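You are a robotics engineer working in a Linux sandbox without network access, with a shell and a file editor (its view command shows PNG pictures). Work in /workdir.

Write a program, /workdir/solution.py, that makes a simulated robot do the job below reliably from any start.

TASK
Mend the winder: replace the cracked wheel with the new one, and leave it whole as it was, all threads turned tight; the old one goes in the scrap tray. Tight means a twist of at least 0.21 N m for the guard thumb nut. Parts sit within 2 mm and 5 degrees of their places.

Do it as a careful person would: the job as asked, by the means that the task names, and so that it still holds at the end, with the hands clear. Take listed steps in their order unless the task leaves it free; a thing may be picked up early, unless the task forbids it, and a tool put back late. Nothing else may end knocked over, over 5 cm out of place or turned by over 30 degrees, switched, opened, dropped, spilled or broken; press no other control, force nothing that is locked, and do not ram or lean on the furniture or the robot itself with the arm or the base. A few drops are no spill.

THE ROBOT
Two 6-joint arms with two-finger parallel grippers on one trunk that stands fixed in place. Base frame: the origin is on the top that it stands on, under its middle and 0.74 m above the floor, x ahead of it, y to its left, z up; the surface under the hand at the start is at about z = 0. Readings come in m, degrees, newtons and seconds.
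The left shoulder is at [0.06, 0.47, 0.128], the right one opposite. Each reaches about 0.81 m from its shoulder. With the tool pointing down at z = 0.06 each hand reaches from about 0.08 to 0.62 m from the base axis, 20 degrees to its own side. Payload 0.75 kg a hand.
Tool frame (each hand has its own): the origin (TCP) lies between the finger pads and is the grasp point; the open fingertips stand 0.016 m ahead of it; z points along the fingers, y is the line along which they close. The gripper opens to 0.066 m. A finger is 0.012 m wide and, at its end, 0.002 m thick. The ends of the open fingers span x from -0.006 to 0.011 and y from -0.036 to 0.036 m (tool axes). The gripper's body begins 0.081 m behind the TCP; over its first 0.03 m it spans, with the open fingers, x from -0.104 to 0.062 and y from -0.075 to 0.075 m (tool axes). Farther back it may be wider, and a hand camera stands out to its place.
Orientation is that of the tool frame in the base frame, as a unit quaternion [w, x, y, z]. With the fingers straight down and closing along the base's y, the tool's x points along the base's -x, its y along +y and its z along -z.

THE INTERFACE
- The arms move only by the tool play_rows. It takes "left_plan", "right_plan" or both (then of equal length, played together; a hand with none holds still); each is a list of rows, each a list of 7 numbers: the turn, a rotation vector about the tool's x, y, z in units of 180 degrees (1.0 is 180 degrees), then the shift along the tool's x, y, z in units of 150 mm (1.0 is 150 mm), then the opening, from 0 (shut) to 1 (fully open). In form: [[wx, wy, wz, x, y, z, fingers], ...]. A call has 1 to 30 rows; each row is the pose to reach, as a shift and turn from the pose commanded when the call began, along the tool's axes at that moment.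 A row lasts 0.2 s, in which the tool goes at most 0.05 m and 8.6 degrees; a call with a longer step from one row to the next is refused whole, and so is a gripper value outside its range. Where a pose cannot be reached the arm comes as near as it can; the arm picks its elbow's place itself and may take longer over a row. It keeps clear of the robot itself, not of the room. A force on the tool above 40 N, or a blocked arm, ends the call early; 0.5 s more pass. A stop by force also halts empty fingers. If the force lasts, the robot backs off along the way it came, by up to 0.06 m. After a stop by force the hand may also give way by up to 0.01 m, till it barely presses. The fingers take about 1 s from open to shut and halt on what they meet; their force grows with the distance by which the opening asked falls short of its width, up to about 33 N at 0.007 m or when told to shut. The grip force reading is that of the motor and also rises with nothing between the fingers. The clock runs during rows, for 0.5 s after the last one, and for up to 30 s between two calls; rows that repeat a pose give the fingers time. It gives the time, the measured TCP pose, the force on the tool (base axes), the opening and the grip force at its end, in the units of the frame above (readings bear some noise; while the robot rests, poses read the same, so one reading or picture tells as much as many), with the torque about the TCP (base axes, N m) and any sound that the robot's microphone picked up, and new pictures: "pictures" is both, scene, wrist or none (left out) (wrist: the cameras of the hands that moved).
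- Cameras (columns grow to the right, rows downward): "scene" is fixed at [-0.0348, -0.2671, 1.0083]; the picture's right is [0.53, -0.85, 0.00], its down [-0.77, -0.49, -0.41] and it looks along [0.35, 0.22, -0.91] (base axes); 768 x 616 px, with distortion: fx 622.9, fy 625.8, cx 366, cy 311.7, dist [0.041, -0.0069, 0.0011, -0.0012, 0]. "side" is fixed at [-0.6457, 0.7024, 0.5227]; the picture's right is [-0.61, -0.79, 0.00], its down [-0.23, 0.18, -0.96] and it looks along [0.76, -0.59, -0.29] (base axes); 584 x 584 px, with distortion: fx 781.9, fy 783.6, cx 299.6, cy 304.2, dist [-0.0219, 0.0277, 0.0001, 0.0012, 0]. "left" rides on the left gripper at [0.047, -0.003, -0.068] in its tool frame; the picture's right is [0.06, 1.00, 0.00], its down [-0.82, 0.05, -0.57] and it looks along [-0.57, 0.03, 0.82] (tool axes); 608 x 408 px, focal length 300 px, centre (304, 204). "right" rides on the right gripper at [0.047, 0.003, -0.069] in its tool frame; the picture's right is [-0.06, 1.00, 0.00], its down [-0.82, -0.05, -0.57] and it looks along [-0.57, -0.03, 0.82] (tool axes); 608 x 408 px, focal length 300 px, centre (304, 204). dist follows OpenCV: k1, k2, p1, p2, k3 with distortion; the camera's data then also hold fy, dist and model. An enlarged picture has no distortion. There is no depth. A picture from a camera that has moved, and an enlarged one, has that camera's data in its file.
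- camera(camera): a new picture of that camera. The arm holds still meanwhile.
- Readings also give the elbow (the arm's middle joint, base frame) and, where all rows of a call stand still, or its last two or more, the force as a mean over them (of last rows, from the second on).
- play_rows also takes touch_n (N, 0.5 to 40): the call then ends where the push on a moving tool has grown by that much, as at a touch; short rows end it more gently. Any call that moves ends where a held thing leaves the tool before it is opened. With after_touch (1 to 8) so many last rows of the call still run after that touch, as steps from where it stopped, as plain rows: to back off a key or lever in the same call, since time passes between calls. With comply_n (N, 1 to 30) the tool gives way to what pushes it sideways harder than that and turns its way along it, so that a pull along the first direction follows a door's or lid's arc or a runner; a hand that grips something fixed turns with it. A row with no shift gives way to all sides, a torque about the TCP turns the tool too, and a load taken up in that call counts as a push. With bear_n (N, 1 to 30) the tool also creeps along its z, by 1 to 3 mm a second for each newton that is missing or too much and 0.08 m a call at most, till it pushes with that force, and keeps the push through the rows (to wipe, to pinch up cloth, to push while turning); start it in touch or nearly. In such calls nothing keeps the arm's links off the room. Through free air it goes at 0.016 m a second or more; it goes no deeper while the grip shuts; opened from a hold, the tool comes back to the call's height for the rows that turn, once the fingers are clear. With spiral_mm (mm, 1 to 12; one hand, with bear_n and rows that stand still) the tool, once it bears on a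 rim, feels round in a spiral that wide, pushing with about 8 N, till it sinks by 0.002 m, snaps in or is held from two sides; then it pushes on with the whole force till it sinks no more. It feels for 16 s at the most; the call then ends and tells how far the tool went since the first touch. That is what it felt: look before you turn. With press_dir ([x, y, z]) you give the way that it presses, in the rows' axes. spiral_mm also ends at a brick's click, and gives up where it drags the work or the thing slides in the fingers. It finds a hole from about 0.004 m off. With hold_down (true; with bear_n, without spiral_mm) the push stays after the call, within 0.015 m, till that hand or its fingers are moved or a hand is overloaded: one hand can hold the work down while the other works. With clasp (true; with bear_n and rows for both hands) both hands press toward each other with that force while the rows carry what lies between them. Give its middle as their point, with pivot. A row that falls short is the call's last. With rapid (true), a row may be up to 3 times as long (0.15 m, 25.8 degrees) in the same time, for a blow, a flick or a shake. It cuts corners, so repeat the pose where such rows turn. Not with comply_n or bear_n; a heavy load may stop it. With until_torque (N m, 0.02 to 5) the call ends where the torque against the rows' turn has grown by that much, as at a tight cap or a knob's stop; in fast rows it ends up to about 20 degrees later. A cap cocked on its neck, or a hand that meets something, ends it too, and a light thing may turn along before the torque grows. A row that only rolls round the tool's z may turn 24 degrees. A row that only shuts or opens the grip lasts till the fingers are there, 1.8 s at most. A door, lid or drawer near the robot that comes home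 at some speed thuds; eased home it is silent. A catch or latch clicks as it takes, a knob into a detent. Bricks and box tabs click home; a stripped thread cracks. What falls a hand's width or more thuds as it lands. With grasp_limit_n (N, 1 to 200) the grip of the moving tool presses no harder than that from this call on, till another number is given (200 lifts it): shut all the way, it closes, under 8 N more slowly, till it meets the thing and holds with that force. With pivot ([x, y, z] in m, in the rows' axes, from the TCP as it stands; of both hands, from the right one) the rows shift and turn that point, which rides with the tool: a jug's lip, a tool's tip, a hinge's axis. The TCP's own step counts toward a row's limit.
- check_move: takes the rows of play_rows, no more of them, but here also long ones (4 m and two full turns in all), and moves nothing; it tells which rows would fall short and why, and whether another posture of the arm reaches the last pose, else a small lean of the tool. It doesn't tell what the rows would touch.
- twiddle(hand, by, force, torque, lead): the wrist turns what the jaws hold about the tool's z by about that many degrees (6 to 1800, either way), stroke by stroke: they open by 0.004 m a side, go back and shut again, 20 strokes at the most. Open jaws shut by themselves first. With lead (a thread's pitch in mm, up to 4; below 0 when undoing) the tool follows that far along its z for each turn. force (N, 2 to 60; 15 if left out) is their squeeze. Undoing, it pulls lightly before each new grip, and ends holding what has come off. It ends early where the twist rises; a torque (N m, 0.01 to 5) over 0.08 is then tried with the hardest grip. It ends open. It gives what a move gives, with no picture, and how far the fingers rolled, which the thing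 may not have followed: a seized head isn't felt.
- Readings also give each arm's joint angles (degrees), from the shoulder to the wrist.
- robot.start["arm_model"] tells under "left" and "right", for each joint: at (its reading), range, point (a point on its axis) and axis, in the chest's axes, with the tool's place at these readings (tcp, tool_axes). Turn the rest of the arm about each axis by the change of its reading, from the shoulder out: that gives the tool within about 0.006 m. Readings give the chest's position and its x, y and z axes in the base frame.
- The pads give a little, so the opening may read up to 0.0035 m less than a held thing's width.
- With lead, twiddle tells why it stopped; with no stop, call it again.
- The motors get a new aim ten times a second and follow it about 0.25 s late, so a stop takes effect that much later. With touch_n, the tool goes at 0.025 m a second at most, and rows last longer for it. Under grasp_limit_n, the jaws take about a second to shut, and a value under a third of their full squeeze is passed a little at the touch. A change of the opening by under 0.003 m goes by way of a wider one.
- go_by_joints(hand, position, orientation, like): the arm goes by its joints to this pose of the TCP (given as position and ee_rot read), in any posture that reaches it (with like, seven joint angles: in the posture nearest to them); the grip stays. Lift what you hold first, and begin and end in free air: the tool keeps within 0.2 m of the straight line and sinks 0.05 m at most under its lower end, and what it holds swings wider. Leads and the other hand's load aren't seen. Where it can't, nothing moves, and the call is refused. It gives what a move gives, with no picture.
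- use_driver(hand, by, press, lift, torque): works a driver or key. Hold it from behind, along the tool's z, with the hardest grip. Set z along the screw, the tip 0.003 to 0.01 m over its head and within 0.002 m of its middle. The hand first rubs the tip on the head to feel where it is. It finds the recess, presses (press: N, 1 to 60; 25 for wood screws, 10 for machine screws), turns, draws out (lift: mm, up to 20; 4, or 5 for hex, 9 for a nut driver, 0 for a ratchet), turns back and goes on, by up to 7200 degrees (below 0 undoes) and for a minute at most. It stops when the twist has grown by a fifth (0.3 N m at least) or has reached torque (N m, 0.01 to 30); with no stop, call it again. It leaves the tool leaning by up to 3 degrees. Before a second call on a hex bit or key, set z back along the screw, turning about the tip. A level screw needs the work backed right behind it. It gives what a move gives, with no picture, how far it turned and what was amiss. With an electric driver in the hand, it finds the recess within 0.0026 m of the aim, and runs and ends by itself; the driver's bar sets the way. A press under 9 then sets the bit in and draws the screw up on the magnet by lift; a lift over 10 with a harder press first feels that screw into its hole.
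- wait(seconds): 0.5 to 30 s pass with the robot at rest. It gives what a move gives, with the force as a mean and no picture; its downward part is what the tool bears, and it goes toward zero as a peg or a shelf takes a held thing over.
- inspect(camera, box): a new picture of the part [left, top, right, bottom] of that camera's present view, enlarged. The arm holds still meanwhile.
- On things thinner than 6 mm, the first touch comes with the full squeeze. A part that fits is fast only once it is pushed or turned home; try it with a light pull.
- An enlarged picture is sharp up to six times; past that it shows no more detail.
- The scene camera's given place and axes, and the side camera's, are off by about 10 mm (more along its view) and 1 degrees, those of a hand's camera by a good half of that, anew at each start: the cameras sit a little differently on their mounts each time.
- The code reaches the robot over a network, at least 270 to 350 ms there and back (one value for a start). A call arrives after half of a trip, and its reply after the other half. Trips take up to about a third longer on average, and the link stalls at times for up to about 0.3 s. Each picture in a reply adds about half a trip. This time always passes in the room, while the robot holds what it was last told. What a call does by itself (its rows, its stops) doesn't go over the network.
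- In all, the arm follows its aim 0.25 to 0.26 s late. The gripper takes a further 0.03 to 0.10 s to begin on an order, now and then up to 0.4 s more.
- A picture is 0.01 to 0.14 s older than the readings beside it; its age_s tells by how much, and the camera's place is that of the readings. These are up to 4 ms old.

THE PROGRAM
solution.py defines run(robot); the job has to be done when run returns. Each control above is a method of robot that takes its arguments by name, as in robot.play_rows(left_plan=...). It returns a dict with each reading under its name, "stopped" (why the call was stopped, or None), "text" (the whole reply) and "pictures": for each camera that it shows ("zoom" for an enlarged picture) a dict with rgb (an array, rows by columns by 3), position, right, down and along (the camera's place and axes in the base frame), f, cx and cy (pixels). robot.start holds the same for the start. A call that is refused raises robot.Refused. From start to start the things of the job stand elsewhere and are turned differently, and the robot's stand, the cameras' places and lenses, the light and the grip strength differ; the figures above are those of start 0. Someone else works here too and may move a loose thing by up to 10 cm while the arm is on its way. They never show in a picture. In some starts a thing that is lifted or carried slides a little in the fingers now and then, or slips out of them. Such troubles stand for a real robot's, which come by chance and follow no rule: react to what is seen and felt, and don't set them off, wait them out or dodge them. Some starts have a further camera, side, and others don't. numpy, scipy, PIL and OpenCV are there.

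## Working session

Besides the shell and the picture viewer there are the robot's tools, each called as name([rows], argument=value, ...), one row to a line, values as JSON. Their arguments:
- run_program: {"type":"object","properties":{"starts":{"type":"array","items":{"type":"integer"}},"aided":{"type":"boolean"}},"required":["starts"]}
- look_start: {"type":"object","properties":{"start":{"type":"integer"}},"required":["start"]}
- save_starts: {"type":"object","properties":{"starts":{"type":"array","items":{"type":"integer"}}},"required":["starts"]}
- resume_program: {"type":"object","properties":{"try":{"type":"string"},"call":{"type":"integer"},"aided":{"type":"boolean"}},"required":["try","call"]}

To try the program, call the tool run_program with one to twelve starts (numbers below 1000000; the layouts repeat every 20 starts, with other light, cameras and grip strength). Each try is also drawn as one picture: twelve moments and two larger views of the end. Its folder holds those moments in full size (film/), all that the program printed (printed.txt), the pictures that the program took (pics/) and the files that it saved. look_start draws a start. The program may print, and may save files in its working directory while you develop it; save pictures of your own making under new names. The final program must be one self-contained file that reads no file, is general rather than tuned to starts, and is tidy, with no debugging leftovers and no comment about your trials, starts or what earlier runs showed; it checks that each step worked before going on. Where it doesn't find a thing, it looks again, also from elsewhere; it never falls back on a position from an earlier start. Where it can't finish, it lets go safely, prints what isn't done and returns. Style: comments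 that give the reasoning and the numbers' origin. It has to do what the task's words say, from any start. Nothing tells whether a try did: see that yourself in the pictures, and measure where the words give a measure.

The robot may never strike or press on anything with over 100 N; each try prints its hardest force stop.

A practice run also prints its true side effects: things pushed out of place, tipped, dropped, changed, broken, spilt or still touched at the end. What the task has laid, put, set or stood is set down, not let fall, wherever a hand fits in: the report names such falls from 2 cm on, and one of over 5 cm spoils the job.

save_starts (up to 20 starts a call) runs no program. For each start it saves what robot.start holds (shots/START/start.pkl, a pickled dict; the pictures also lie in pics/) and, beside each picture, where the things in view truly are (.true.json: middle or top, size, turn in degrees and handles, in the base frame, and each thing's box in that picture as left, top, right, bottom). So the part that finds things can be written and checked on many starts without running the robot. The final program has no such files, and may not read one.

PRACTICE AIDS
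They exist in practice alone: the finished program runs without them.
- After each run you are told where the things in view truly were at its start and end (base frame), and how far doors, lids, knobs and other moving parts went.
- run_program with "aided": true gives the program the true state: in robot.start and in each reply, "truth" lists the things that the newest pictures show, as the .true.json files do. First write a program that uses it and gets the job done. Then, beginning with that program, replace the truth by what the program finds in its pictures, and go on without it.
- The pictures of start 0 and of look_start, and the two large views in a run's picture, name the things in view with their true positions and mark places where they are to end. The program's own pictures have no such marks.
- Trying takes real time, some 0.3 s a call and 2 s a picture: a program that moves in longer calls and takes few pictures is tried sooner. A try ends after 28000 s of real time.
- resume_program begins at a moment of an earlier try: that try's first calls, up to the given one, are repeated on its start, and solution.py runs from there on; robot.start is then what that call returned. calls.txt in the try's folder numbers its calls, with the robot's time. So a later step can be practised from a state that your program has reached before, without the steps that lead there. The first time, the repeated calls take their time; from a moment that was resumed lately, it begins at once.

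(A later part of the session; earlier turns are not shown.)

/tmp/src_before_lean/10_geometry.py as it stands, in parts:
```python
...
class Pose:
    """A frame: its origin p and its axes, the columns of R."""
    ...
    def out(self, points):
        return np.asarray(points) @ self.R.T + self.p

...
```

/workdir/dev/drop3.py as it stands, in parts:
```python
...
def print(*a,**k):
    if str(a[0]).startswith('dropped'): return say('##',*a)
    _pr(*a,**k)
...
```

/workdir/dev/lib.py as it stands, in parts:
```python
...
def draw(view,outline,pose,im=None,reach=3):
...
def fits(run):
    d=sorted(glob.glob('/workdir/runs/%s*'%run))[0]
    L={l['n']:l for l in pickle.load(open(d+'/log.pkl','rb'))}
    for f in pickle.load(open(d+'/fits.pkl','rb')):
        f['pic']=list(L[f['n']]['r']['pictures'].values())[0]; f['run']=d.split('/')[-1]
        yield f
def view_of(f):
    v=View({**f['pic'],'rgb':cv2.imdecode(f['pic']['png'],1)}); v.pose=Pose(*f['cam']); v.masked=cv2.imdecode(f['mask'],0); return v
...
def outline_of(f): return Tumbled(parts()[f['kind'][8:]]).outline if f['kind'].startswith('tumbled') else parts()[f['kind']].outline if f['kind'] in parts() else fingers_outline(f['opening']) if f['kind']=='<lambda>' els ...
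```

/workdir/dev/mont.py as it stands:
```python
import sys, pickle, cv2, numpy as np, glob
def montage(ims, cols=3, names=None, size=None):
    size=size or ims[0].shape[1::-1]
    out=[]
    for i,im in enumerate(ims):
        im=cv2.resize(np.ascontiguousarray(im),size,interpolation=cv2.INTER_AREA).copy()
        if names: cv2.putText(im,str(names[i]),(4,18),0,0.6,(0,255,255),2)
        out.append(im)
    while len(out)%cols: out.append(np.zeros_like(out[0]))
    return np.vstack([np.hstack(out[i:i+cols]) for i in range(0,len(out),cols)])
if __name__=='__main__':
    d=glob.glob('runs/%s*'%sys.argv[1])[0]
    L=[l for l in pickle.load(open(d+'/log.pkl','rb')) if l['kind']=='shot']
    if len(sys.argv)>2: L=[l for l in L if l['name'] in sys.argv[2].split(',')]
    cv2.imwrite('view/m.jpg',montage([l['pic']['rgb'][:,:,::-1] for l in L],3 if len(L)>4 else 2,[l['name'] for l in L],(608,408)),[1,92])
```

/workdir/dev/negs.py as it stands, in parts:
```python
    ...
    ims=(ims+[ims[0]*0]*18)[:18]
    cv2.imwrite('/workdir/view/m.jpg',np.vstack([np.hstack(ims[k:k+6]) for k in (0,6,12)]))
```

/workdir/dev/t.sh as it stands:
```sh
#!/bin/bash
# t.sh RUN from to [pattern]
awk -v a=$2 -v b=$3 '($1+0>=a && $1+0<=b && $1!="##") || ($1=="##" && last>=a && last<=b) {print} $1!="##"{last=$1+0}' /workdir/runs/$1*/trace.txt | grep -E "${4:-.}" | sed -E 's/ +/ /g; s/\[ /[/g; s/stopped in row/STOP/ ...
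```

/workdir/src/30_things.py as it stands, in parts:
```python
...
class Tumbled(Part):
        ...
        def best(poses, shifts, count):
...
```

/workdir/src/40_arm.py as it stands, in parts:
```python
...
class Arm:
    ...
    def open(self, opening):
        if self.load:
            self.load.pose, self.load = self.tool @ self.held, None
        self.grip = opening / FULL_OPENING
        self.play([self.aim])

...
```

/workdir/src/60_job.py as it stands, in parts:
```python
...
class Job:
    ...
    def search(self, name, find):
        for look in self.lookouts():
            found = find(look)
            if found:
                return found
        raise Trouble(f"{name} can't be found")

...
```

run_program(starts=[187,189,190,191,192,200,201,202,203,205,207], aided=true)

```text
start 187: the program ran to its end; ended at 927 s after 650 calls; force stops 0; side effects: none; picture: runs/032_start187/film.png
truly, at the start (base frame, m): new wheel middle [0.226, 0.306, 0.007], turned -112.0 degrees; wheel guard middle [0.145, 0.08, 0.059], turned -90.0 degrees; guard thumb nut middle [0.145, 0.08, 0.079], turned -90.0 degrees; scrap tray top [0.125, -0.16, 0.004], turned -90.0 degrees; flask cup middle [0.465, -0.46, 0.232], turned -90.0 degrees; vacuum flask middle [0.465, -0.46, 0.127], turned -90.0 degrees; leaflet middle [0.372, 0.101, 0.133], turned -90.0 degrees
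truly, at the end (base frame, m): new wheel middle [0.145, 0.08, 0.058], turned 30.0 degrees; wheel guard middle [0.145, 0.081, 0.059], turned -115.0 degrees; guard thumb nut middle [0.036, 0.158, 0.008], turned 177.0 degrees; cracked wheel middle [0.125, -0.16, 0.011], turned -65.0 degrees; scrap tray top [0.125, -0.16, 0.004], turned -90.0 degrees; flask cup middle [0.465, -0.46, 0.232], turned -90.0 degrees; vacuum flask middle [0.465, -0.46, 0.127], turned -90.0 degrees; leaflet middle [0.372, 0.101, 0.133], turned -90.0 degrees
134 guard [-133  132   13] t0
172 guard [-59 174  13] t0
204 guard [-105  153   13] t0
270 cracked [ 0  0 58] t0
393 new [23 29 53] t0
428 new [61 51 20] t90
the left hand is caught on something; trying again
the left hand is caught on something; trying again
real s 867

start 189: the program ran to its end; ended at 511 s after 408 calls; force stops 0; side effects: none; picture: runs/032_start189/film.png
truly, at the start (base frame, m): new wheel middle [0.32, 0.324, 0.007], turned -133.0 degrees; wheel guard middle [0.245, 0.08, 0.059], turned -90.0 degrees; guard thumb nut middle [0.245, 0.08, 0.079], turned -90.0 degrees; scrap tray top [0.225, -0.16, 0.004], turned -90.0 degrees; flask cup middle [0.565, -0.46, 0.232], turned -90.0 degrees; vacuum flask middle [0.565, -0.46, 0.127], turned -90.0 degrees; leaflet middle [0.473, 0.049, 0.133], turned -101.0 degrees; calculator middle [0.515, 0.62, 0.01], turned -100.0 degrees
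truly, at the end (base frame, m): new wheel middle [0.32, 0.324, 0.007], turned -133.0 degrees; wheel guard middle [0.242, 0.071, 0.075], turned -81.0 degrees; guard thumb nut middle [0.143, 0.08, 0.008], turned -48.0 degrees; cracked wheel middle [0.245, 0.08, 0.058], turned -90.0 degrees; scrap tray top [0.225, -0.16, 0.004], turned -90.0 degrees; flask cup middle [0.565, -0.46, 0.232], turned -90.0 degrees; vacuum flask middle [0.565, -0.46, 0.127], turned -90.0 degrees; scrap tray middle [0.225, -0.16, 0.013], turned -90.0 degrees; calculator middle [0.515, 0.62, 0.01], turned -100.0 degrees
135 guard [-3 -9 75] t42
stopped, as the guard can't be grasped. Not done: take off the guard; put the cracked wheel in the tray; fit the new wheel; fit the guard
real s 569

start 190: the program ran to its end; ended at 730 s after 483 calls; force stops 1, the hardest at 47 N; side effects: bw scrap was pushed out of place; bw scrap is still touched; picture: runs/032_start190/film.png
truly, at the start (base frame, m): new wheel middle [0.151, -0.029, 0.007], turned 154.0 degrees; wheel guard middle [0.245, 0.03, 0.059], turned -90.0 degrees; guard thumb nut middle [0.245, 0.03, 0.079], turned -90.0 degrees; scrap tray top [0.225, -0.21, 0.004], turned -90.0 degrees; scrap tray middle [0.225, -0.21, 0.013], turned -90.0 degrees; leaflet middle [0.504, -0.057, 0.133], turned -91.0 degrees; flask cup middle [0.565, -0.51, 0.232], turned -90.0 degrees
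truly, at the end (base frame, m): new wheel middle [0.151, -0.029, 0.007], turned 154.0 degrees; wheel guard middle [0.123, 0.126, 0.013], turned 164.0 degrees; guard thumb nut middle [0.145, 0.048, 0.008], turned -40.0 degrees; cracked wheel middle [0.035, -0.135, 0.019], turned 116.0 degrees; scrap tray top [0.022, -0.093, 0.031], turned 87.0 degrees; flask cup middle [0.565, -0.51, 0.232], turned -90.0 degrees; vacuum flask middle [0.565, -0.51, 0.127], turned -90.0 degrees; calculator middle [0.515, 0.57, 0.01], turned -100.0 degrees
138 guard [-188   67   13] t180
311 cracked [ -38 -203   11] t0
the right hand is caught on something; trying again
the right arm met something on its way; trying again
stopped, as the cracked wheel slipped out of the fingers. Not done: put the cracked wheel in the tray; fit the new wheel; fit the guard
real s 743

start 191: the program ran to its end; ended at 977 s after 617 calls; force stops 0; side effects: bw wheel on the floor; picture: runs/032_start191/film.png
truly, at the start (base frame, m): new wheel middle [0.234, 0.3, 0.007], turned -132.0 degrees; wheel guard middle [0.245, -0.02, 0.059], turned -90.0 degrees; guard thumb nut middle [0.245, -0.02, 0.079], turned -90.0 degrees; scrap tray top [0.225, -0.26, 0.004], turned -90.0 degrees; leaflet middle [0.512, 0.096, 0.133], turned -95.0 degrees; scrap tray middle [0.225, -0.26, 0.013], turned -90.0 degrees
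truly, at the end (base frame, m): new wheel middle [-0.795, 0.13, -0.72], turned 0.0 degrees; wheel guard middle [0.136, -0.1, 0.013], turned 43.0 degrees; guard thumb nut middle [0.144, 0.04, 0.008], turned -45.0 degrees; cracked wheel middle [0.222, -0.259, 0.011], turned -112.0 degrees; scrap tray top [0.225, -0.26, 0.004], turned -90.0 degrees; flask cup middle [0.565, -0.56, 0.232], turned -90.0 degrees; scrap tray middle [0.225, -0.26, 0.013], turned -90.0 degrees; vacuum flask middle [0.565, -0.56, 0.127], turned -90.0 degrees; calculator middle [0.515, 0.52, 0.01], turned -100.0 degrees
140 guard [-7 -5 75] t43
190 guard [  39 -124   13] t0
228 guard [  42 -126   13] t0
304 cracked [ -5 -34  53] t180
386 new [-1006   150  -720] t90
stopped, as the new wheel can't be grasped. Not done: fit the new wheel; fit the guard
real s 1107

start 192: the program ran to its end; ended at 791 s after 581 calls; force stops 0; side effects: none; picture: runs/032_start192/film.png
truly, at the start (base frame, m): new wheel middle [0.371, 0.009, 0.007], turned -52.0 degrees; wheel guard middle [0.295, 0.08, 0.059], turned -90.0 degrees; guard thumb nut middle [0.295, 0.08, 0.079], turned -90.0 degrees; scrap tray top [0.275, -0.16, 0.004], turned -90.0 degrees; scrap tray middle [0.275, -0.16, 0.013], turned -90.0 degrees; leaflet middle [0.543, 0.099, 0.133], turned -81.0 degrees; flask cup middle [0.615, -0.46, 0.232], turned -90.0 degrees
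truly, at the end (base frame, m): new wheel middle [0.295, 0.08, 0.058], turned -168.0 degrees; wheel guard middle [0.295, 0.08, 0.059], turned -67.0 degrees; guard thumb nut middle [0.199, 0.07, 0.008], turned -51.0 degrees; cracked wheel middle [0.271, -0.159, 0.011], turned -115.0 degrees; scrap tray top [0.274, -0.161, 0.004], turned -90.0 degrees; flask cup middle [0.615, -0.46, 0.232], turned -90.0 degrees; vacuum flask middle [0.615, -0.46, 0.127], turned -90.0 degrees; scrap tray middle [0.274, -0.161, 0.013], turned -90.0 degrees
151 guard [-127   71   13] t0
185 guard [-136   87   13] t0
257 cracked [ 0  0 58] t0
389 new [ 71 -42   7] t180
427 new [ 68 -34   7] t180
518 guard [-103   72   13] t0
real s 789

start 200: the program ran to its end; ended at 1071 s after 746 calls; force stops 0; side effects: none; picture: runs/032_start200/film.png
truly, at the start (base frame, m): new wheel middle [0.298, 0.292, 0.007], turned 17.0 degrees; wheel guard middle [0.295, 0.08, 0.059], turned -90.0 degrees; guard thumb nut middle [0.295, 0.08, 0.079], turned -90.0 degrees; scrap tray top [0.275, -0.16, 0.004], turned -90.0 degrees; scrap tray middle [0.275, -0.16, 0.013], turned -90.0 degrees; leaflet middle [0.547, 0.097, 0.133], turned -87.0 degrees
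truly, at the end (base frame, m): new wheel middle [0.295, 0.08, 0.058], turned 61.0 degrees; wheel guard middle [0.295, 0.08, 0.059], turned -173.0 degrees; guard thumb nut middle [0.194, 0.08, 0.008], turned -63.0 degrees; cracked wheel middle [0.274, -0.161, 0.011], turned -125.0 degrees; scrap tray top [0.275, -0.16, 0.004], turned -90.0 degrees; flask cup middle [0.615, -0.46, 0.232], turned -90.0 degrees; vacuum flask middle [0.615, -0.46, 0.127], turned -90.0 degrees; scrap tray middle [0.275, -0.16, 0.013], turned -90.0 degrees
188 cracked [-136  -70    7] t0
269 new [  5 213   7] t0
303 new [  85 -106   20] t90
434 guard [-77 172  13] t0
468 guard [-68 165  13] t0
503 guard [-65 174  13] t180
real s 998

start 201: the program ran to its end; ended at 1106 s after 820 calls; force stops 0; side effects: none; picture: runs/032_start201/film.png
truly, at the start (base frame, m): new wheel middle [0.414, 0.244, 0.007], turned 178.0 degrees; wheel guard middle [0.295, -0.02, 0.059], turned -90.0 degrees; guard thumb nut middle [0.295, -0.02, 0.079], turned -90.0 degrees; scrap tray top [0.275, -0.26, 0.004], turned -90.0 degrees; leaflet middle [0.473, -0.075, 0.133], turned -84.0 degrees; scrap tray middle [0.275, -0.26, 0.013], turned -90.0 degrees
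truly, at the end (base frame, m): new wheel middle [0.295, -0.02, 0.058], turned 0.0 degrees; wheel guard middle [0.295, -0.021, 0.059], turned 11.0 degrees; guard thumb nut middle [0.195, -0.048, 0.008], turned -8.0 degrees; cracked wheel middle [0.271, -0.258, 0.011], turned -141.0 degrees; scrap tray top [0.275, -0.26, 0.004], turned -90.0 degrees; flask cup middle [0.615, -0.56, 0.232], turned -90.0 degrees; scrap tray middle [0.275, -0.26, 0.013], turned -90.0 degrees; vacuum flask middle [0.615, -0.56, 0.127], turned -90.0 degrees; calculator middle [0.565, 0.52, 0.01], turned -100.0 degrees
148 guard [ 0  0 59] t0
189 guard [  30 -123   15] t177
224 guard [-120 -122   13] t180
the guard slipped out of the fingers; trying again
498 cracked [ -28 -139    7] t0
590 new [-74 142   7] t180
real s 1056

start 202: the program ran to its end; ended at 779 s after 527 calls; force stops 0; side effects: none; picture: runs/032_start202/film.png
truly, at the start (base frame, m): new wheel middle [0.214, 0.273, 0.007], turned 100.0 degrees; wheel guard middle [0.195, 0.08, 0.059], turned -90.0 degrees; guard thumb nut middle [0.195, 0.08, 0.079], turned -90.0 degrees; scrap tray top [0.175, -0.16, 0.004], turned -90.0 degrees; leaflet middle [0.463, 0.128, 0.133], turned -86.0 degrees; scrap tray middle [0.175, -0.16, 0.013], turned -90.0 degrees; calculator middle [0.465, 0.62, 0.01], turned -100.0 degrees
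truly, at the end (base frame, m): new wheel middle [0.195, 0.08, 0.058], turned 52.0 degrees; wheel guard middle [0.195, 0.081, 0.059], turned 14.0 degrees; guard thumb nut middle [0.098, 0.151, 0.008], turned -52.0 degrees; cracked wheel middle [0.17, -0.159, 0.011], turned -24.0 degrees; scrap tray top [0.175, -0.16, 0.004], turned -90.0 degrees; flask cup middle [0.515, -0.46, 0.232], turned -90.0 degrees; vacuum flask middle [0.515, -0.46, 0.127], turned -90.0 degrees; calculator middle [0.465, 0.62, 0.01], turned -100.0 degrees; scrap tray middle [0.175, -0.16, 0.013], turned -90.0 degrees
137 guard [95 23 13] t0
176 guard [ 98 -70  13] t0
272 cracked [125 -56   7] t0
350 new [-35  53  53] t0
387 new [17 22 55] t172
472 guard [106  53  13] t0
real s 785

start 203: the program ran to its end; ended at 1252 s after 968 calls; force stops 0; side effects: none; picture: runs/032_start203/film.png
truly, at the start (base frame, m): new wheel middle [0.318, 0.226, 0.007], turned 122.0 degrees; wheel guard middle [0.245, 0.08, 0.059], turned -90.0 degrees; guard thumb nut middle [0.245, 0.08, 0.079], turned -90.0 degrees; scrap tray top [0.225, -0.16, 0.004], turned -90.0 degrees; leaflet middle [0.499, 0.126, 0.133], turned -81.0 degrees; scrap tray middle [0.225, -0.16, 0.013], turned -90.0 degrees; flask cup middle [0.565, -0.46, 0.232], turned -90.0 degrees
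truly, at the end (base frame, m): new wheel middle [0.383, 0.11, 0.007], turned 50.0 degrees; wheel guard middle [0.125, 0.167, 0.013], turned -57.0 degrees; guard thumb nut middle [0.137, 0.087, 0.008], turned -93.0 degrees; cracked wheel middle [0.224, -0.159, 0.011], turned -67.0 degrees; scrap tray top [0.225, -0.16, 0.004], turned -90.0 degrees; flask cup middle [0.565, -0.46, 0.232], turned -90.0 degrees; vacuum flask middle [0.565, -0.46, 0.127], turned -90.0 degrees; calculator middle [0.515, 0.62, 0.01], turned -100.0 degrees; scrap tray middle [0.225, -0.16, 0.013], turned -90.0 degrees
153 guard [ 0  0 59] t0
193 guard [29 45 59] t180
303 guard [-139  138   13] t0
421 cracked [-109  -70    7] t0
502 new [138  30   7] t0
the left hand is caught on something; trying again
the left hand is caught on something; trying again
the left hand is caught on something; trying again
the left hand is caught on something; trying again
the left hand is caught on something; trying again
the left hand is caught on something; trying again
the left hand is caught on something; trying again
the left hand is caught on something; trying again
the left hand is caught on something; trying again
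the left hand is caught on something; trying again
the left hand is caught on something; trying again
the left hand is caught on something; trying again
the left hand is caught on something; trying again
the left hand is caught on something; trying again
the left hand is caught on something; trying again
the left hand is caught on something; trying again
the left hand is caught on something; trying again
the left hand is caught on something; trying again
the left hand is caught on something; trying again
stopped, as the new wheel doesn't get to its place. Not done: fit the new wheel; fit the guard
real s 1182

start 205: the program ran to its end; ended at 2135 s after 1369 calls; force stops 2, the hardest at 48 N; side effects: none; picture: runs/032_start205/film.png
truly, at the start (base frame, m): new wheel middle [0.158, 0.1, 0.007], turned 173.0 degrees; wheel guard middle [0.295, 0.03, 0.059], turned -90.0 degrees; guard thumb nut middle [0.295, 0.03, 0.079], turned -90.0 degrees; scrap tray top [0.275, -0.21, 0.004], turned -90.0 degrees; leaflet middle [0.513, -0.011, 0.133], turned -76.0 degrees; scrap tray middle [0.275, -0.21, 0.013], turned -90.0 degrees
truly, at the end (base frame, m): new wheel middle [0.158, 0.1, 0.007], turned 173.0 degrees; wheel guard middle [0.185, 0.188, 0.013], turned -78.0 degrees; guard thumb nut middle [0.184, 0.028, 0.008], turned 151.0 degrees; cracked wheel middle [0.301, -0.008, 0.066], turned 115.0 degrees; scrap tray top [0.275, -0.21, 0.004], turned -90.0 degrees; flask cup middle [0.615, -0.51, 0.232], turned -90.0 degrees; scrap tray middle [0.275, -0.21, 0.013], turned -90.0 degrees; vacuum flask middle [0.615, -0.51, 0.127], turned -90.0 degrees
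the thumb nut slipped out of the fingers; trying again
179 guard [ 0  0 59] t0
223 guard [-116  147   13] t0
305 cracked [  6 -38  66] t90
the right hand is caught on something; trying again
the right hand is caught on something; trying again
the right hand is caught on something; trying again
the right hand is caught on something; trying again
the right hand is caught on something; trying again
the right hand is caught on something; trying again
the right hand is caught on something; trying again
757 right hand out of reach, approached as far as the arm can: row 1 (row 1: the arm can't take that pose from this posture;
the right hand is caught on something; trying again
the right hand is caught on something; trying again
the right hand is caught on something; trying again
the right hand is caught on something; trying again
the right hand is caught on something; trying again
the right hand is caught on something; trying again
the right hand is caught on something; trying again
the right hand is caught on something; trying again
the right hand is caught on something; trying again
the right hand is caught on something; trying again
the right hand is caught on something; trying again
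the right hand is caught on something; trying again
stopped, as the cracked wheel doesn't get to its place. Not done: put the cracked wheel in the tray; fit the new wheel; fit the guard
real s 2160

start 207: the program ran to its end; ended at 831 s after 574 calls; force stops 0; side effects: none; picture: runs/032_start207/film.png
truly, at the start (base frame, m): new wheel middle [0.226, 0.306, 0.007], turned -112.0 degrees; wheel guard middle [0.145, 0.08, 0.059], turned -90.0 degrees; guard thumb nut middle [0.145, 0.08, 0.079], turned -90.0 degrees; scrap tray top [0.125, -0.16, 0.004], turned -90.0 degrees; flask cup middle [0.465, -0.46, 0.232], turned -90.0 degrees; vacuum flask middle [0.465, -0.46, 0.127], turned -90.0 degrees; leaflet middle [0.372, 0.101, 0.133], turned -90.0 degrees; calculator middle [0.415, 0.62, 0.01], turned -100.0 degrees
truly, at the end (base frame, m): new wheel middle [0.145, 0.08, 0.058], turned 100.0 degrees; wheel guard middle [0.145, 0.079, 0.059], turned 72.0 degrees; guard thumb nut middle [0.047, 0.147, 0.008], turned -41.0 degrees; cracked wheel middle [0.13, -0.162, 0.011], turned 46.0 degrees; scrap tray top [0.125, -0.16, 0.004], turned -90.0 degrees; flask cup middle [0.465, -0.46, 0.232], turned -90.0 degrees; vacuum flask middle [0.465, -0.46, 0.127], turned -90.0 degrees; calculator middle [0.415, 0.62, 0.01], turned -100.0 degrees; leaflet middle [0.372, 0.101, 0.133], turned -90.0 degrees; scrap tray middle [0.125, -0.16, 0.013], turned -90.0 degrees
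148 guard [-201   56   13] t0
183 guard [-191   75   13] t0
260 cracked [41 59 53] t180
397 new [ 75 227   7] t0
432 new [77 93  7] t0
518 guard [-152  226   13] t0
real s 797
```

```bash
cd /workdir; cat dev/g.sh; dev/g.sh 031_start186 140 610 | cut -c1-190 | awk 'NR%1==0' | head -130
```

```text
#!/bin/bash
# g.sh RUN from to : very compact trace (good fits, tumbled fits, stops, notes)
/workdir/dev/t.sh $1 $2 $3 . 400 | awk '/^##/ || /STOP|out of reach|shut_on/ || (/ fit / && /tumbled/ && !/ none /) || (/ fit / && /share 0\.[6-9]|share 0.5[5-9]|share 1/ && !/measure_load/) || (ALL && / fit /)' ALL=$4 | sed -E 's/moved \[[^]]*\] \[[^]]*\]//; s/winder_outline/W/; s/(find_part|see|[a-z_]*)>confirm>make_out/\1/; s/truetilt/tt/; s/share //; s/ +/ /g; s/(cracked|new) wheel/\1/; s/thumb nut/nut/; s/the commanded pose.*//; s/\.[0-9]( |\])/\1/g; s/stops so far.*//; s/the force on the tool //; s/\(the readings.*//; s/changed by as much.*/touch/; s/left hand out of reach.*can: //; s/tilt [0-9]+ //' | cut -c1-${5:-150}
 147 fit confirm>make_out>fits guard 0.88 at [152 43. 25] ERR [2 1. -0] tt 180
 153 fit confirm>make_out>fits guard 0.81 at [149. 42 25] ERR [-1. 0 -0] tt 180
 164 fit confirm>make_out>fits guard 0.86 at [148 42 25] ERR [-1 0 -0] tt 180
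 168 fit confirm>make_out>fits guard 0.93 at [149 41 27] ERR [-0 -0 1] tt 180
 173 l 273 grasp>shut_on>open 1 p 148 41 23 lag 2 -2 3 F -1 2 0 M -0.02 o 55 
 183 l 289 put_down>sink>shift 8 p -142 186 40 lag -2 2 -3 F 0 -0 1 M 0.02 o 55 STOP 4 touch
 184 l 290 put_down>sink>shift 6 p -142 186 40 lag -3 3 0 F 1 -1 2 M 0.06 o 55 STOP 3 touch
 191 fit confirm>make_out>fits guard 0.86 at [-158 198 26] ERR [10 -0 0] tt 180
 196 fit confirm>make_out>fits guard 0.93 at [-158 197 26] ERR [10 -1 0] tt 180
 206 fit confirm>make_out>fits guard 0.63 at [-158 197 26] ERR [10 -1 0] tt 180
 206 fit confirm>make_out>fits guard 0.70 at [-157 197 27] ERR [11 -1 1] tt 180
 206 fit confirm>make_out>fits guard 0.70 at [-157 197 27] ERR [11 -1 1] tt 180
 206 fit confirm>make_out>fits guard 0.63 at [-158 197 26] ERR [10 -1 0] tt 180
 206 fit confirm>make_out>fits guard 0.66 at [-158 198. 26] ERR [10 -1. 0] tt 180
 206 fit confirm>make_out>fits guard 0.66 at [-158 197 26] ERR [10 -1 0] tt 180
 206 fit confirm>make_out>fits guard 0.68 at [-159 197 26] ERR [9 -1 0] tt 180
 206 fit confirm>make_out>fits guard 0.66 at [-159 197 26] ERR [9 -1 0] tt 180
 206 fit confirm>make_out>fits guard 0.67 at [-159 197 26] ERR [9 -1 0] tt 180
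 206 fit confirm>make_out>fits guard 0.73 at [-159 197 26] ERR [9 -1 0] tt 180
 206 fit confirm>make_out>fits guard 0.64 at [-159 197 26] ERR [9 -1 0] tt 180
 206 fit confirm>make_out>fits guard 0.64 at [-159 197 26] ERR [9 -1 0] tt 180
 206 fit confirm>make_out>fits guard 0.64 at [-159 197 26] ERR [9 -1 0] tt 180
 206 fit confirm>make_out>fits guard 0.63 at [-159 197 26] ERR [9 -1 0] tt 180
 206 fit confirm>make_out>fits guard 0.66 at [-159 197 26] ERR [9 -1 0] tt 180
 206 fit confirm>make_out>fits guard 0.67 at [-157 197 27] ERR [11 -1 1] tt 180
 206 fit confirm>make_out>fits guard 0.62 at [-158 197 27] ERR [10 -1 1] tt 180
 210 fit confirm>make_out>fits guard 0.89 at [-159. 197 28. ] ERR [10. -1 2. ] tt 180
 213 l 325 grasp>shut_on>open 1 p -161 197 20 lag -5 -1 -1 F 2 2 1 M -0.04 o 55 
 223 l 339 put_down>sink>shift 7 p -144 187 38 lag -3 3 -3 F 0 -0 1 M 0.07 o 55 STOP 4 touch
 224 l 341 put_down>sink>shift 6 p -144 187 38 lag -3 3 0 F 1 -2 2 M 0.02 o 55 STOP 3 touch
 231 fit see tumbled guard 0.69 at [-138. 190. 27.] t84 y156 ERR [1. 1. -2.] true 90 156.0
 236 fit see tumbled guard 0.69 at [-138. 191. 27.] t90 y156 ERR [1. 2. -2.] true 90 156.0
 246 fit see tumbled guard 0.54 at [-137. 191. 26.] t90 y156 ERR [2. 2. -3.] true 90 156.0
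 250 fit see tumbled guard 0.49 at [-139. 193. 23.] t90 y154 ERR [0. 4. -6.] true 90 156.0
 252 l 375 grasp>shut_on>open 1 p -138 192 31 lag -3 3 -3 F -0 1 2 M -0.03 o 55 
 262 l 388 put_down>sink>shift 7 p -153 189 33 lag -2 2 -2 F 0 -3 1 M -0.13 o 55 STOP 6 touch
 271 fit confirm>make_out>fits guard 0.80 at [-170 197 23] ERR [2 2 -2] tt 180
 271 fit confirm>make_out>fits guard 0.82 at [-170 197 23] ERR [2 2 -2] tt 180
 276 fit confirm>make_out>fits guard 0.81 at [-161 193 26] ERR [11 -1 0] tt 180
 285 fit confirm>make_out>fits guard 0.63 at [-162 193 26] ERR [10 -1 0] tt 180
 285 fit confirm>make_out>fits guard 0.66 at [-162 193 26] ERR [10 -1 0] tt 180
 285 fit confirm>make_out>fits guard 0.66 at [-161 194 27] ERR [11 -0 1] tt 180
 285 fit confirm>make_out>fits guard 0.66 at [-162 194. 26] ERR [10 -1. 0] tt 180
 285 fit confirm>make_out>fits guard 0.66 at [-163 193 26] ERR [9 -1 0] tt 180
 285 fit confirm>make_out>fits guard 0.73 at [-163 193 26] ERR [9 -1 0] tt 180
 285 fit confirm>make_out>fits guard 0.67 at [-164 193 27] ERR [8 -1 1] tt 180
 285 fit confirm>make_out>fits guard 0.67 at [-163 193 26] ERR [9 -1 0] tt 180
 285 fit confirm>make_out>fits guard 0.68 at [-163 193 26] ERR [9 -1 0] tt 180
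 285 fit confirm>make_out>fits guard 0.67 at [-163 193 26] ERR [9 -1 0] tt 180
 285 fit confirm>make_out>fits guard 0.58 at [-163 193. 28] ERR [9 -2. 2] tt 180
 285 fit confirm>make_out>fits guard 0.68 at [-164 193 27] ERR [8 -1 1] tt 180
 285 fit confirm>make_out>fits guard 0.62 at [-163 193 26] ERR [9 -1 0] tt 180
 285 fit confirm>make_out>fits guard 0.74 at [-156 189 23] ERR [16 -5 -2] tt 180
 285 fit confirm>make_out>fits guard 0.62 at [-162 193 26] ERR [10 -1 0] tt 180
 285 fit confirm>make_out>fits guard 0.64 at [-162 193 26] ERR [10 -1 0] tt 180
 289 fit confirm>make_out>fits guard 0.84 at [-163 192 28] ERR [9 -2 2] tt 180
 290 l 422 grasp>shut_on>open 1 p -164 194 23 lag -2 4 -2 F 0 0 2 M -0.13 o 55 
 299 l 436 put_down>sink>shift 8 p -142 187 38 lag -4 3 -1 F 2 -2 3 M -0.03 o 55 STOP 4 touch
 300 l 437 put_down>sink>shift 6 p -142 187 38 lag -3 3 0 F 0 -0 2 M 0.01 o 55 STOP 2 touch
 307 fit see tumbled guard 0.67 at [-140. 193. 28.] t90 y156 ERR [2. 2. -1.] true 90 155.0
 312 fit see tumbled guard 0.69 at [-140. 192. 28.] t90 y156 ERR [2. 1. -1.] true 90 155.0
 322 fit see tumbled guard 0.60 at [-140. 193. 28.] t90 y158 ERR [2. 2. -1.] true 90 155.0
 326 fit see tumbled guard 0.49 at [-141. 194. 24.] t90 y156 ERR [1. 2. -5.] true 90 155.0
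 329 l 472 grasp>shut_on>open 1 p -142 194 32 lag -4 2 -3 F -0 0 4 M -0.03 o 55 
 339 l 486 put_down>sink>shift 8 p -155 190 33 lag -3 2 -3 F 1 -1 2 M -0.16 o 55 STOP 7 touch
 346 fit confirm>make_out>fits guard 0.74 at [-167 196 29] ERR [4 0 3] tt 180
 351 fit confirm>make_out>fits guard 0.87 at [-161 194 26] ERR [10 -1 0] tt 180
 361 fit confirm>make_out>fits guard 0.62 at [-162 193 25] ERR [9 -2 -0] tt 180
 361 fit confirm>make_out>fits guard 0.82 at [-160 194 27] ERR [11 -1 1] tt 180
 361 fit confirm>make_out>fits guard 0.79 at [-160 194 27] ERR [11 -1 1] tt 180
 361 fit confirm>make_out>fits guard 0.80 at [-160 194 27] ERR [11 -1 1] tt 180
 361 fit confirm>make_out>fits guard 0.80 at [-160 194 27] ERR [11 -1 1] tt 180
 361 fit confirm>make_out>fits guard 0.79 at [-160 194 27] ERR [11 -1 1] tt 180
 361 fit confirm>make_out>fits guard 0.81 at [-164 194 27] ERR [7 -1 1] tt 180
 361 fit confirm>make_out>fits guard 0.76 at [-164 194 27] ERR [7 -1 1] tt 180
 361 fit confirm>make_out>fits guard 0.77 at [-164 194 27] ERR [7 -1 1] tt 180
 361 fit confirm>make_out>fits guard 0.74 at [-164 194 27] ERR [7 -1 1] tt 180
 361 fit confirm>make_out>fits guard 0.78 at [-164. 194 27] ERR [8. -1 1] tt 180
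 361 fit confirm>make_out>fits guard 0.77 at [-164 194 27] ERR [7 -1 1] tt 180
 361 fit confirm>make_out>fits guard 0.67 at [-163 193 27] ERR [8 -2 1] tt 180
 361 fit confirm>make_out>fits guard 0.81 at [-164 193 27] ERR [7 -2 1] tt 180
 365 fit confirm>make_out>fits guard 0.79 at [-162 193 27] ERR [9 -2 1] tt 180
 365 fit confirm>make_out>fits guard 0.79 at [-162 193 27] ERR [9 -2 1] tt 180
 365 fit confirm>make_out>fits guard 0.67 at [-160 190 26] ERR [11 -5 0] tt 180
 365 fit confirm>make_out>fits guard 0.65 at [-160 190 26] ERR [11 -5 0] tt 180
 365 fit confirm>make_out>fits guard 0.63 at [-160 190 26] ERR [11 -5 0] tt 180
 365 fit confirm>make_out>fits guard 0.65 at [-160 190 26] ERR [11 -5 0] tt 180
 365 fit confirm>make_out>fits guard 0.65 at [-160 190 26] ERR [11 -5 0] tt 180
 365 fit confirm>make_out>fits guard 0.63 at [-160 190 26] ERR [11 -5 0] tt 180
 365 fit confirm>make_out>fits guard 0.63 at [-163 195. 26. ] ERR [8 -1. -0. ] tt 180
 365 fit confirm>make_out>fits guard 0.63 at [-163 195. 26. ] ERR [8 -1. -0. ] tt 180
 365 fit confirm>make_out>fits guard 0.62 at [-163 195. 26. ] ERR [8 -1. 0. ] tt 180
 365 fit confirm>make_out>fits guard 0.67 at [-164 193 27] ERR [7 -2 1] tt 180
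 365 fit confirm>make_out>fits guard 0.64 at [-163 195. 26] ERR [8 -1. 0] tt 180
 365 fit confirm>make_out>fits guard 0.64 at [-163 195. 26] ERR [8 -1. 0] tt 180
 365 fit confirm>make_out>fits guard 0.67 at [-160 190 26] ERR [11 -5 0] tt 180
 365 fit confirm>make_out>fits guard 0.65 at [-160 190 26] ERR [11 -5 0] tt 180
 365 fit confirm>make_out>fits guard 0.63 at [-160 190 26] ERR [11 -5 0] tt 180
 365 fit confirm>make_out>fits guard 0.68 at [-160 190 26] ERR [11 -5 0] tt 180
 365 fit confirm>make_out>fits guard 0.65 at [-160 190 26] ERR [11 -5 0] tt 180
 367 l 520 grasp>shut_on>open 1 p -163 195 22 lag -3 3 0 F -1 -1 -0 M 0.02 o 55 
 376 l 533 put_down>sink>shift 8 p -143 186 38 lag -4 3 -2 F -0 0 0 M 0.09 o 55 STOP 5 touch
 377 l 534 put_down>sink>shift 6 p -143 187 38 lag -4 3 0 F 1 -3 3 M -0.03 o 55 STOP 3 touch
 384 fit see tumbled guard 0.33 at [-139. 192. 23.] t96 y150 ERR [1. 2. -6.] true 90 150.0
 389 fit see tumbled guard 0.67 at [-138. 192. 27.] t90 y150 ERR [2. 2. -2.] true 90 150.0
 399 fit see tumbled guard 0.59 at [-137. 192. 27.] t90 y150 ERR [3. 2. -2.] true 90 150.0
 403 fit see tumbled guard 0.46 at [-137. 192. 27.] t96 y150 ERR [3. 2. -2.] true 90 150.0
 405 l 568 grasp>shut_on>open 1 p -137 192 33 lag -4 3 -3 F 0 -2 5 M 0 o 55 
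 415 l 581 put_down>sink>shift 7 p -153 189 36 lag -3 2 -3 F 0 -2 1 M -0.17 o 55 STOP 5 touch
 424 fit confirm>make_out>fits guard 0.67 at [-175 205 20] ERR [0 2 -5] tt 180
 424 fit confirm>make_out>fits guard 0.72 at [-176 205 20] ERR [-0 2 -5] tt 180
 424 fit confirm>make_out>fits guard 0.68 at [-170 201 18] ERR [5 -1 -7] tt 180
 424 fit confirm>make_out>fits guard 0.69 at [-174 203 21] ERR [1 0 -4] tt 180
 424 fit confirm>make_out>fits guard 0.81 at [-174 205 23] ERR [1 2 -2] tt 180
 429 fit confirm>make_out>fits guard 0.86 at [-164 199 27] ERR [11 -3 1] tt 180
 434 fit confirm>make_out>fits guard 0.92 at [-165 201. 25] ERR [10 -2. -0] tt 180
 444 fit confirm>make_out>fits guard 0.67 at [-165 200 26] ERR [10 -2 0] tt 180
 444 fit confirm>make_out>fits guard 0.79 at [-164. 201 27] ERR [12. -1 1] tt 180
 444 fit confirm>make_out>fits guard 0.77 at [-164. 201 27] ERR [12. -1 1] tt 180
 444 fit confirm>make_out>fits guard 0.78 at [-164. 201 27] ERR [12. -1 1] tt 180
 444 fit confirm>make_out>fits guard 0.78 at [-164. 201 27] ERR [12. -1 1] tt 180
 444 fit confirm>make_out>fits guard 0.78 at [-167 200 27] ERR [8 -2 1] tt 180
 444 fit confirm>make_out>fits guard 0.81 at [-167 200. 27] ERR [8 -3. 1] tt 180
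 444 fit confirm>make_out>fits guard 0.78 at [-167 199 27] ERR [8 -3 1] tt 180
 444 fit confirm>make_out>fits guard 0.81 at [-167 200 27] ERR [8 -2 1] tt 180
 444 fit confirm>make_out>fits guard 0.82 at [-167 200 27] ERR [8 -2 1] tt 180
 444 fit confirm>make_out>fits guard 0.61 at [-165 200 27] ERR [10 -2 1] tt 180
 444 fit confirm>make_out>fits guard 0.80 at [-164 201 27] ERR [11 -1 1] tt 180
 444 fit confirm>make_out>fits guard 0.77 at [-164. 201 27] ERR [12. -1 1] tt 180
 451 fit confirm>make_out>fits guard 0.83 at [-166 199 27] ERR [10 -2 1] tt 180
```

```bash
cd /workdir && cat > dev/tr.py <<'EOF'
# tr.py RUN from to [moves] : compact trace, the best fit of each picture only
import sys,re,glob
L=open(glob.glob('/workdir/runs/%s*/trace.txt'%sys.argv[1].replace(':','_start'))[0]).read().split('\n'); a,b=map(int,sys.argv[2:4]); moves=len(sys.argv)>4
n=0; out=[]; best={}
def ints(s): return re.sub(r'-?\d+\.\d*',lambda m:str(int(round(float(m[0])))),s)
for l in L:
    m=re.match(r'\s*(\d+) ',l)
    if m: n=int(m[1])
    if not a<=n<=b: continue
    if l.startswith('##'): out.append(l[:70]); continue
    if ' fit ' in l:
        if 'tumbled' in l:
            if ' none ' not in l: out.append('%d T '%n+re.sub(r'\s+',' ',l.split('tumbled')[1]).replace('.]',']').replace('. ',' '))
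            continue
        s=re.search(r'(\S+ ?\S*) share ([\d.]+)',l); kind=s[1].split()[-1]; sh=float(s[2])
        if sh<0.45 or 'winder' in kind and not moves or 'measure_load' in l and not moves: continue
        t='%d %s %.2f %s'%(n,kind[:6],sh,re.sub(r'\s+',' ',ints(l.split(' at ')[1] if ' at ' in l else '')).replace('truetilt','tt').replace('tilt ','t').replace('[ ','[').replace(' ]',']'))
        if (n,kind) in best:
            i,old=best[n,kind]
            if sh-0.15*(not re.search(r' t[0-3] ',t))>old: out[i]=t; best[n,kind]=i,sh
        else: best[n,kind]=len(out),sh; out.append(t)
    elif re.match(r'\s*\d+ [lr] ',l) and (moves or 'STOP' in l and 'sink' not in l or 'shut_on' in l or 'reach' in l):
        w=l.split(); out.append('%d %s %s %s'%(n,w[1],'>'.join(w[3].split('>')[-2:]),ints(' '.join(w[5:17]))+' o'+w[20]+' '+' '.join(w[21:27])))
print('\n'.join(out))
EOF
python3 dev/tr.py 032:189 135 260 | head -40; echo; python3 dev/tr.py 032:203 502 545 m | head -40
```

```text
141 guard 0.46 [0 0 65] t50 ERR [3 9 -23] tt 42
142 guard 0.93 [-9 -20 93] t43 ERR [-6 -11 5] tt 42
149 guard 0.88 [-4 -13 87] t2 ERR [-1 -4 -1] tt 42
166 guard 0.45 [53 204 29] t5 ERR [56 213 -59] tt 42
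168 guard 0.55 [45 134 51] t87 ERR [48 143 -37] tt 42
169 guard 0.54 [21 160 28] t87 ERR [24 169 -60] tt 42
177 guard 0.86 [-4 -13 87] t3 ERR [-1 -4 -1] tt 42
192 guard 0.46 [20 162 26] t85 ERR [24 170 -62] tt 42
194 guard 0.51 [49 154 41] t84 ERR [52 163 -47] tt 42
195 guard 0.52 [21 159 29] t86 ERR [24 168 -59] tt 42
203 guard 0.89 [-4 -13 87] t4 ERR [-1 -4 -1] tt 42
220 guard 0.61 [15 138 37] t89 ERR [18 146 -51] tt 42
221 guard 0.61 [47 146 39] t85 ERR [50 155 -49] tt 42
229 guard 0.88 [-4 -13 87] t4 ERR [-1 -4 -1] tt 42
246 guard 0.49 [49 156 31] t84 ERR [52 164 -57] tt 42
255 guard 0.87 [-4 -13 87] t4 ERR [0 -4 -1] tt 42

503 l back_off>open p 37 16 130 lag 0 0 0 F -3 4 -1 o51.9 
504 l rise>go p 37 16 150 lag 0 0 -1 F 1 -2 -2 o51.9 
506 l travel>go p 20 382 304 lag 0 0 10 F -2 0 -4 o51.9 
508 wheel 0.85 [136 31 13] t1 ERR [-2 1 0] tt 0
509 l pick>open p 20 383 305 lag 2 -2 6 F 1 -1 -2 o65.8 
512 l travel>go p 128 45 72 lag 1 -2 5 F -3 5 0 o65.8 
513 l travel>go p 132 32 65 lag 1 -2 -1 F -3 4 1 o65.8 
514 wheel 0.85 [138 29 14] t1 ERR [0 -1 1] tt 0
515 l grasp>open p 133 31 65 lag 1 -1 -2 F -4 6 -1 o54.8 
517 l centre>nudge p 134 30 64 lag 0 0 -2 F -3 5 0 o54.8 
518 l lower>nudge p 134 28 60 lag 0 -1 -1 F -3 3 1 o54.8 
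519 l lower>nudge p 136 25 56 lag 0 -1 -3 F -1 1 2 o54.8 
520 l lower>nudge p 133 28 49 lag -2 3 -5 F 0 -2 2 o54.8 
521 l lower>nudge p 133 29 43 lag -1 4 -4 F -1 0 3 o54.8 
522 l lower>nudge p 134 28 38 lag 0 3 -4 F 0 0 2 o54.8 
523 wheel 0.84 [137 29 14] t1 ERR [-1 -1 1] tt 0
524 l lower>nudge p 135 28 33 lag -1 3 -4 F 0 0 2 o54.8 
525 l lower>nudge p 134 29 27 lag -2 4 -6 F 0 1 2 o54.8 
526 l lower>nudge p 136 29 24 lag -2 3 -5 F 2 2 7 o54.8 
527 l lower>nudge p 137 31 22 lag -4 2 -8 F 0 6 12 o54.8 
528 l lower>nudge p 138 31 22 lag -8 0 -10 F 1 4 15 o54.8 
529 l lower>nudge p 138 31 22 lag -12 -3 -12 F 4 5 17 o54.8 
530 l lower>nudge p 139 30 22 lag -16 -5 -14 F 6 5 18 o54.8 
## the left hand is caught on something; trying again
531 l back_off>open p 139 30 22 lag -21 -7 -16 F 4 6 17 o62.6 
532 l rise>go p 137 30 77 lag -21 -7 -16 F 0 0 -4 o62.6 
533 l pick>open p 137 30 78 lag 1 0 13 F 0 0 -4 o65.7 
536 l travel>go p 136 27 72 lag 1 0 12 F 1 -2 2 o65.7 
537 wheel 0.82 [138 29 15] t2 ERR [0 -1 1] tt 0
538 l grasp>open p 136 27 72 lag -3 1 -2 F 1 -2 0 o54.8 
540 l centre>nudge p 134 27 72 lag -2 1 -2 F 1 -2 1 o54.8 
541 l lower>nudge p 133 28 68 lag -2 3 -2 F 1 -2 2 o54.8 
542 l lower>nudge p 133 28 63 lag -1 2 -4 F 0 -1 2 o54.8 
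543 l lower>nudge p 134 27 56 lag 0 3 -4 F 0 0 2 o54.8 
544 l lower>nudge p 136 28 51 lag 0 3 -4 F -1 -1 2 o54.8 
545 l lower>nudge p 135 29 44 lag -2 3 -4 F 0 -1 2 o54.8 
```

```bash
cd /workdir && cat > /tmp/s4.py <<'EOF'
import sys; sys.path.insert(0,'/workdir/dev')
from lib import *
ims=[]
for run,ns in (('032_start203',(514,523)),('032_start189',(149,159,160)),('032_start205',(325,335,345))):
    F=list(fits(run))
    for n in ns:
        f=max([f for f in F if f['n']==min((g['n'] for g in F if g['n']>=n and 'winder' not in g['kind']))],key=lambda f:f['share'])
        im=draw(view_of(f),outline_of(f),Pose(*f['got'])); cv2.putText(im,'%s:%d'%(run[-3:],f['n']),(5,25),0,0.8,(0,255,255),2); ims.append(cv2.resize(im,(456,306)))
        if f.get('tool'): R=f['tool'][1]; print(run[-3:],f['n'],'tool z',R[:,2].round(2),'x',R[:,0].round(2))
cv2.imwrite('/workdir/view/m.jpg',np.vstack([np.hstack(ims[:4]),np.hstack(ims[4:])]))
EOF
python3 /tmp/s4.py 2>&1 | tail; python3 dev/tr.py 032:189 149 166 m | cut -c1-90; python3 dev/tr.py 032:205 305 345 | cut -c1-100
```

```text
203 514 tool z [ 0.31  0.03 -0.95] x [0.94 0.11 0.31]
203 523 tool z [ 0.31  0.04 -0.95] x [0.94 0.11 0.31]
189 149 tool z [ 0.01  0.02 -1.  ] x [-0.3  -0.95 -0.02]
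189 163 tool z [ 0.    0.01 -1.  ] x [-0.3  -0.95 -0.01]
189 163 tool z [ 0.    0.01 -1.  ] x [-0.3  -0.95 -0.01]
149 guard 0.88 [-4 -13 87] t2 ERR [-1 -4 -1] tt 42
150 l grasp>open p -6 -18 142 lag -2 -3 -2 F -2 4 -2 o65.5 
152 l centre>nudge p -4 -16 136 lag -2 -2 -2 F 4 -8 2 o65.5 
153 l centre>nudge p -5 -13 136 lag -2 1 4 F 4 -8 2 o65.5 
154 l lower>nudge p -4 -12 131 lag -1 1 5 F 3 -7 0 o65.5 
155 l lower>nudge p -3 -12 130 lag -1 1 4 F 1 -1 1 o65.5 
156 l lower>nudge p -3 -12 129 lag -2 0 -1 F 0 -1 2 o65.5 
157 l lower>nudge p -4 -13 123 lag -2 0 -6 F 0 -1 4 o65.5 
158 l lower>nudge p -4 -13 117 lag -2 0 -6 F 2 -2 3 o65.5 
159 l lower>nudge p -3 -13 111 lag -2 0 -6 F 1 -1 2 o65.5 
160 l lower>nudge p -3 -12 105 lag -3 0 -6 F 1 0 3 o65.5 
161 l lower>nudge p -4 -12 101 lag -4 0 -6 F 0 1 1 o65.5 
162 winder 0.89 
166 guard 0.45 [53 204 29] t5 ERR [56 213 -59] tt 42
312 wheel 0.63 [-41 -2 43] t79 ERR [-47 36 -29] tt 90
314 wheel 0.45 [-38 104 26] t89 ERR [-44 142 -46] tt 90
316 wheel 0.53 [-44 47 59] t80 ERR [-50 85 -13] tt 90
317 wheel 0.46 [-44 102 58] t86 ERR [-50 140 -15] tt 90
318 wheel 0.48 [-43 103 56] t86 ERR [-49 141 -16] tt 90
319 wheel 0.62 [-42 78 51] t80 ERR [-48 116 -21] tt 90
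321 T  cracked wheel 0.75 at [ 6 -38 67] t90 y24 ERR [0 0 1] true 90 25.0
328 T  cracked wheel 0.64 at [ 4 -38 64] t90 y26 ERR [-2 0 -2] true 90 25.0
340 T  cracked wheel 0.63 at [ 4 -38 64] t90 y26 ERR [-2 0 -2] true 90 25.0
## the right hand is caught on something; trying again
```

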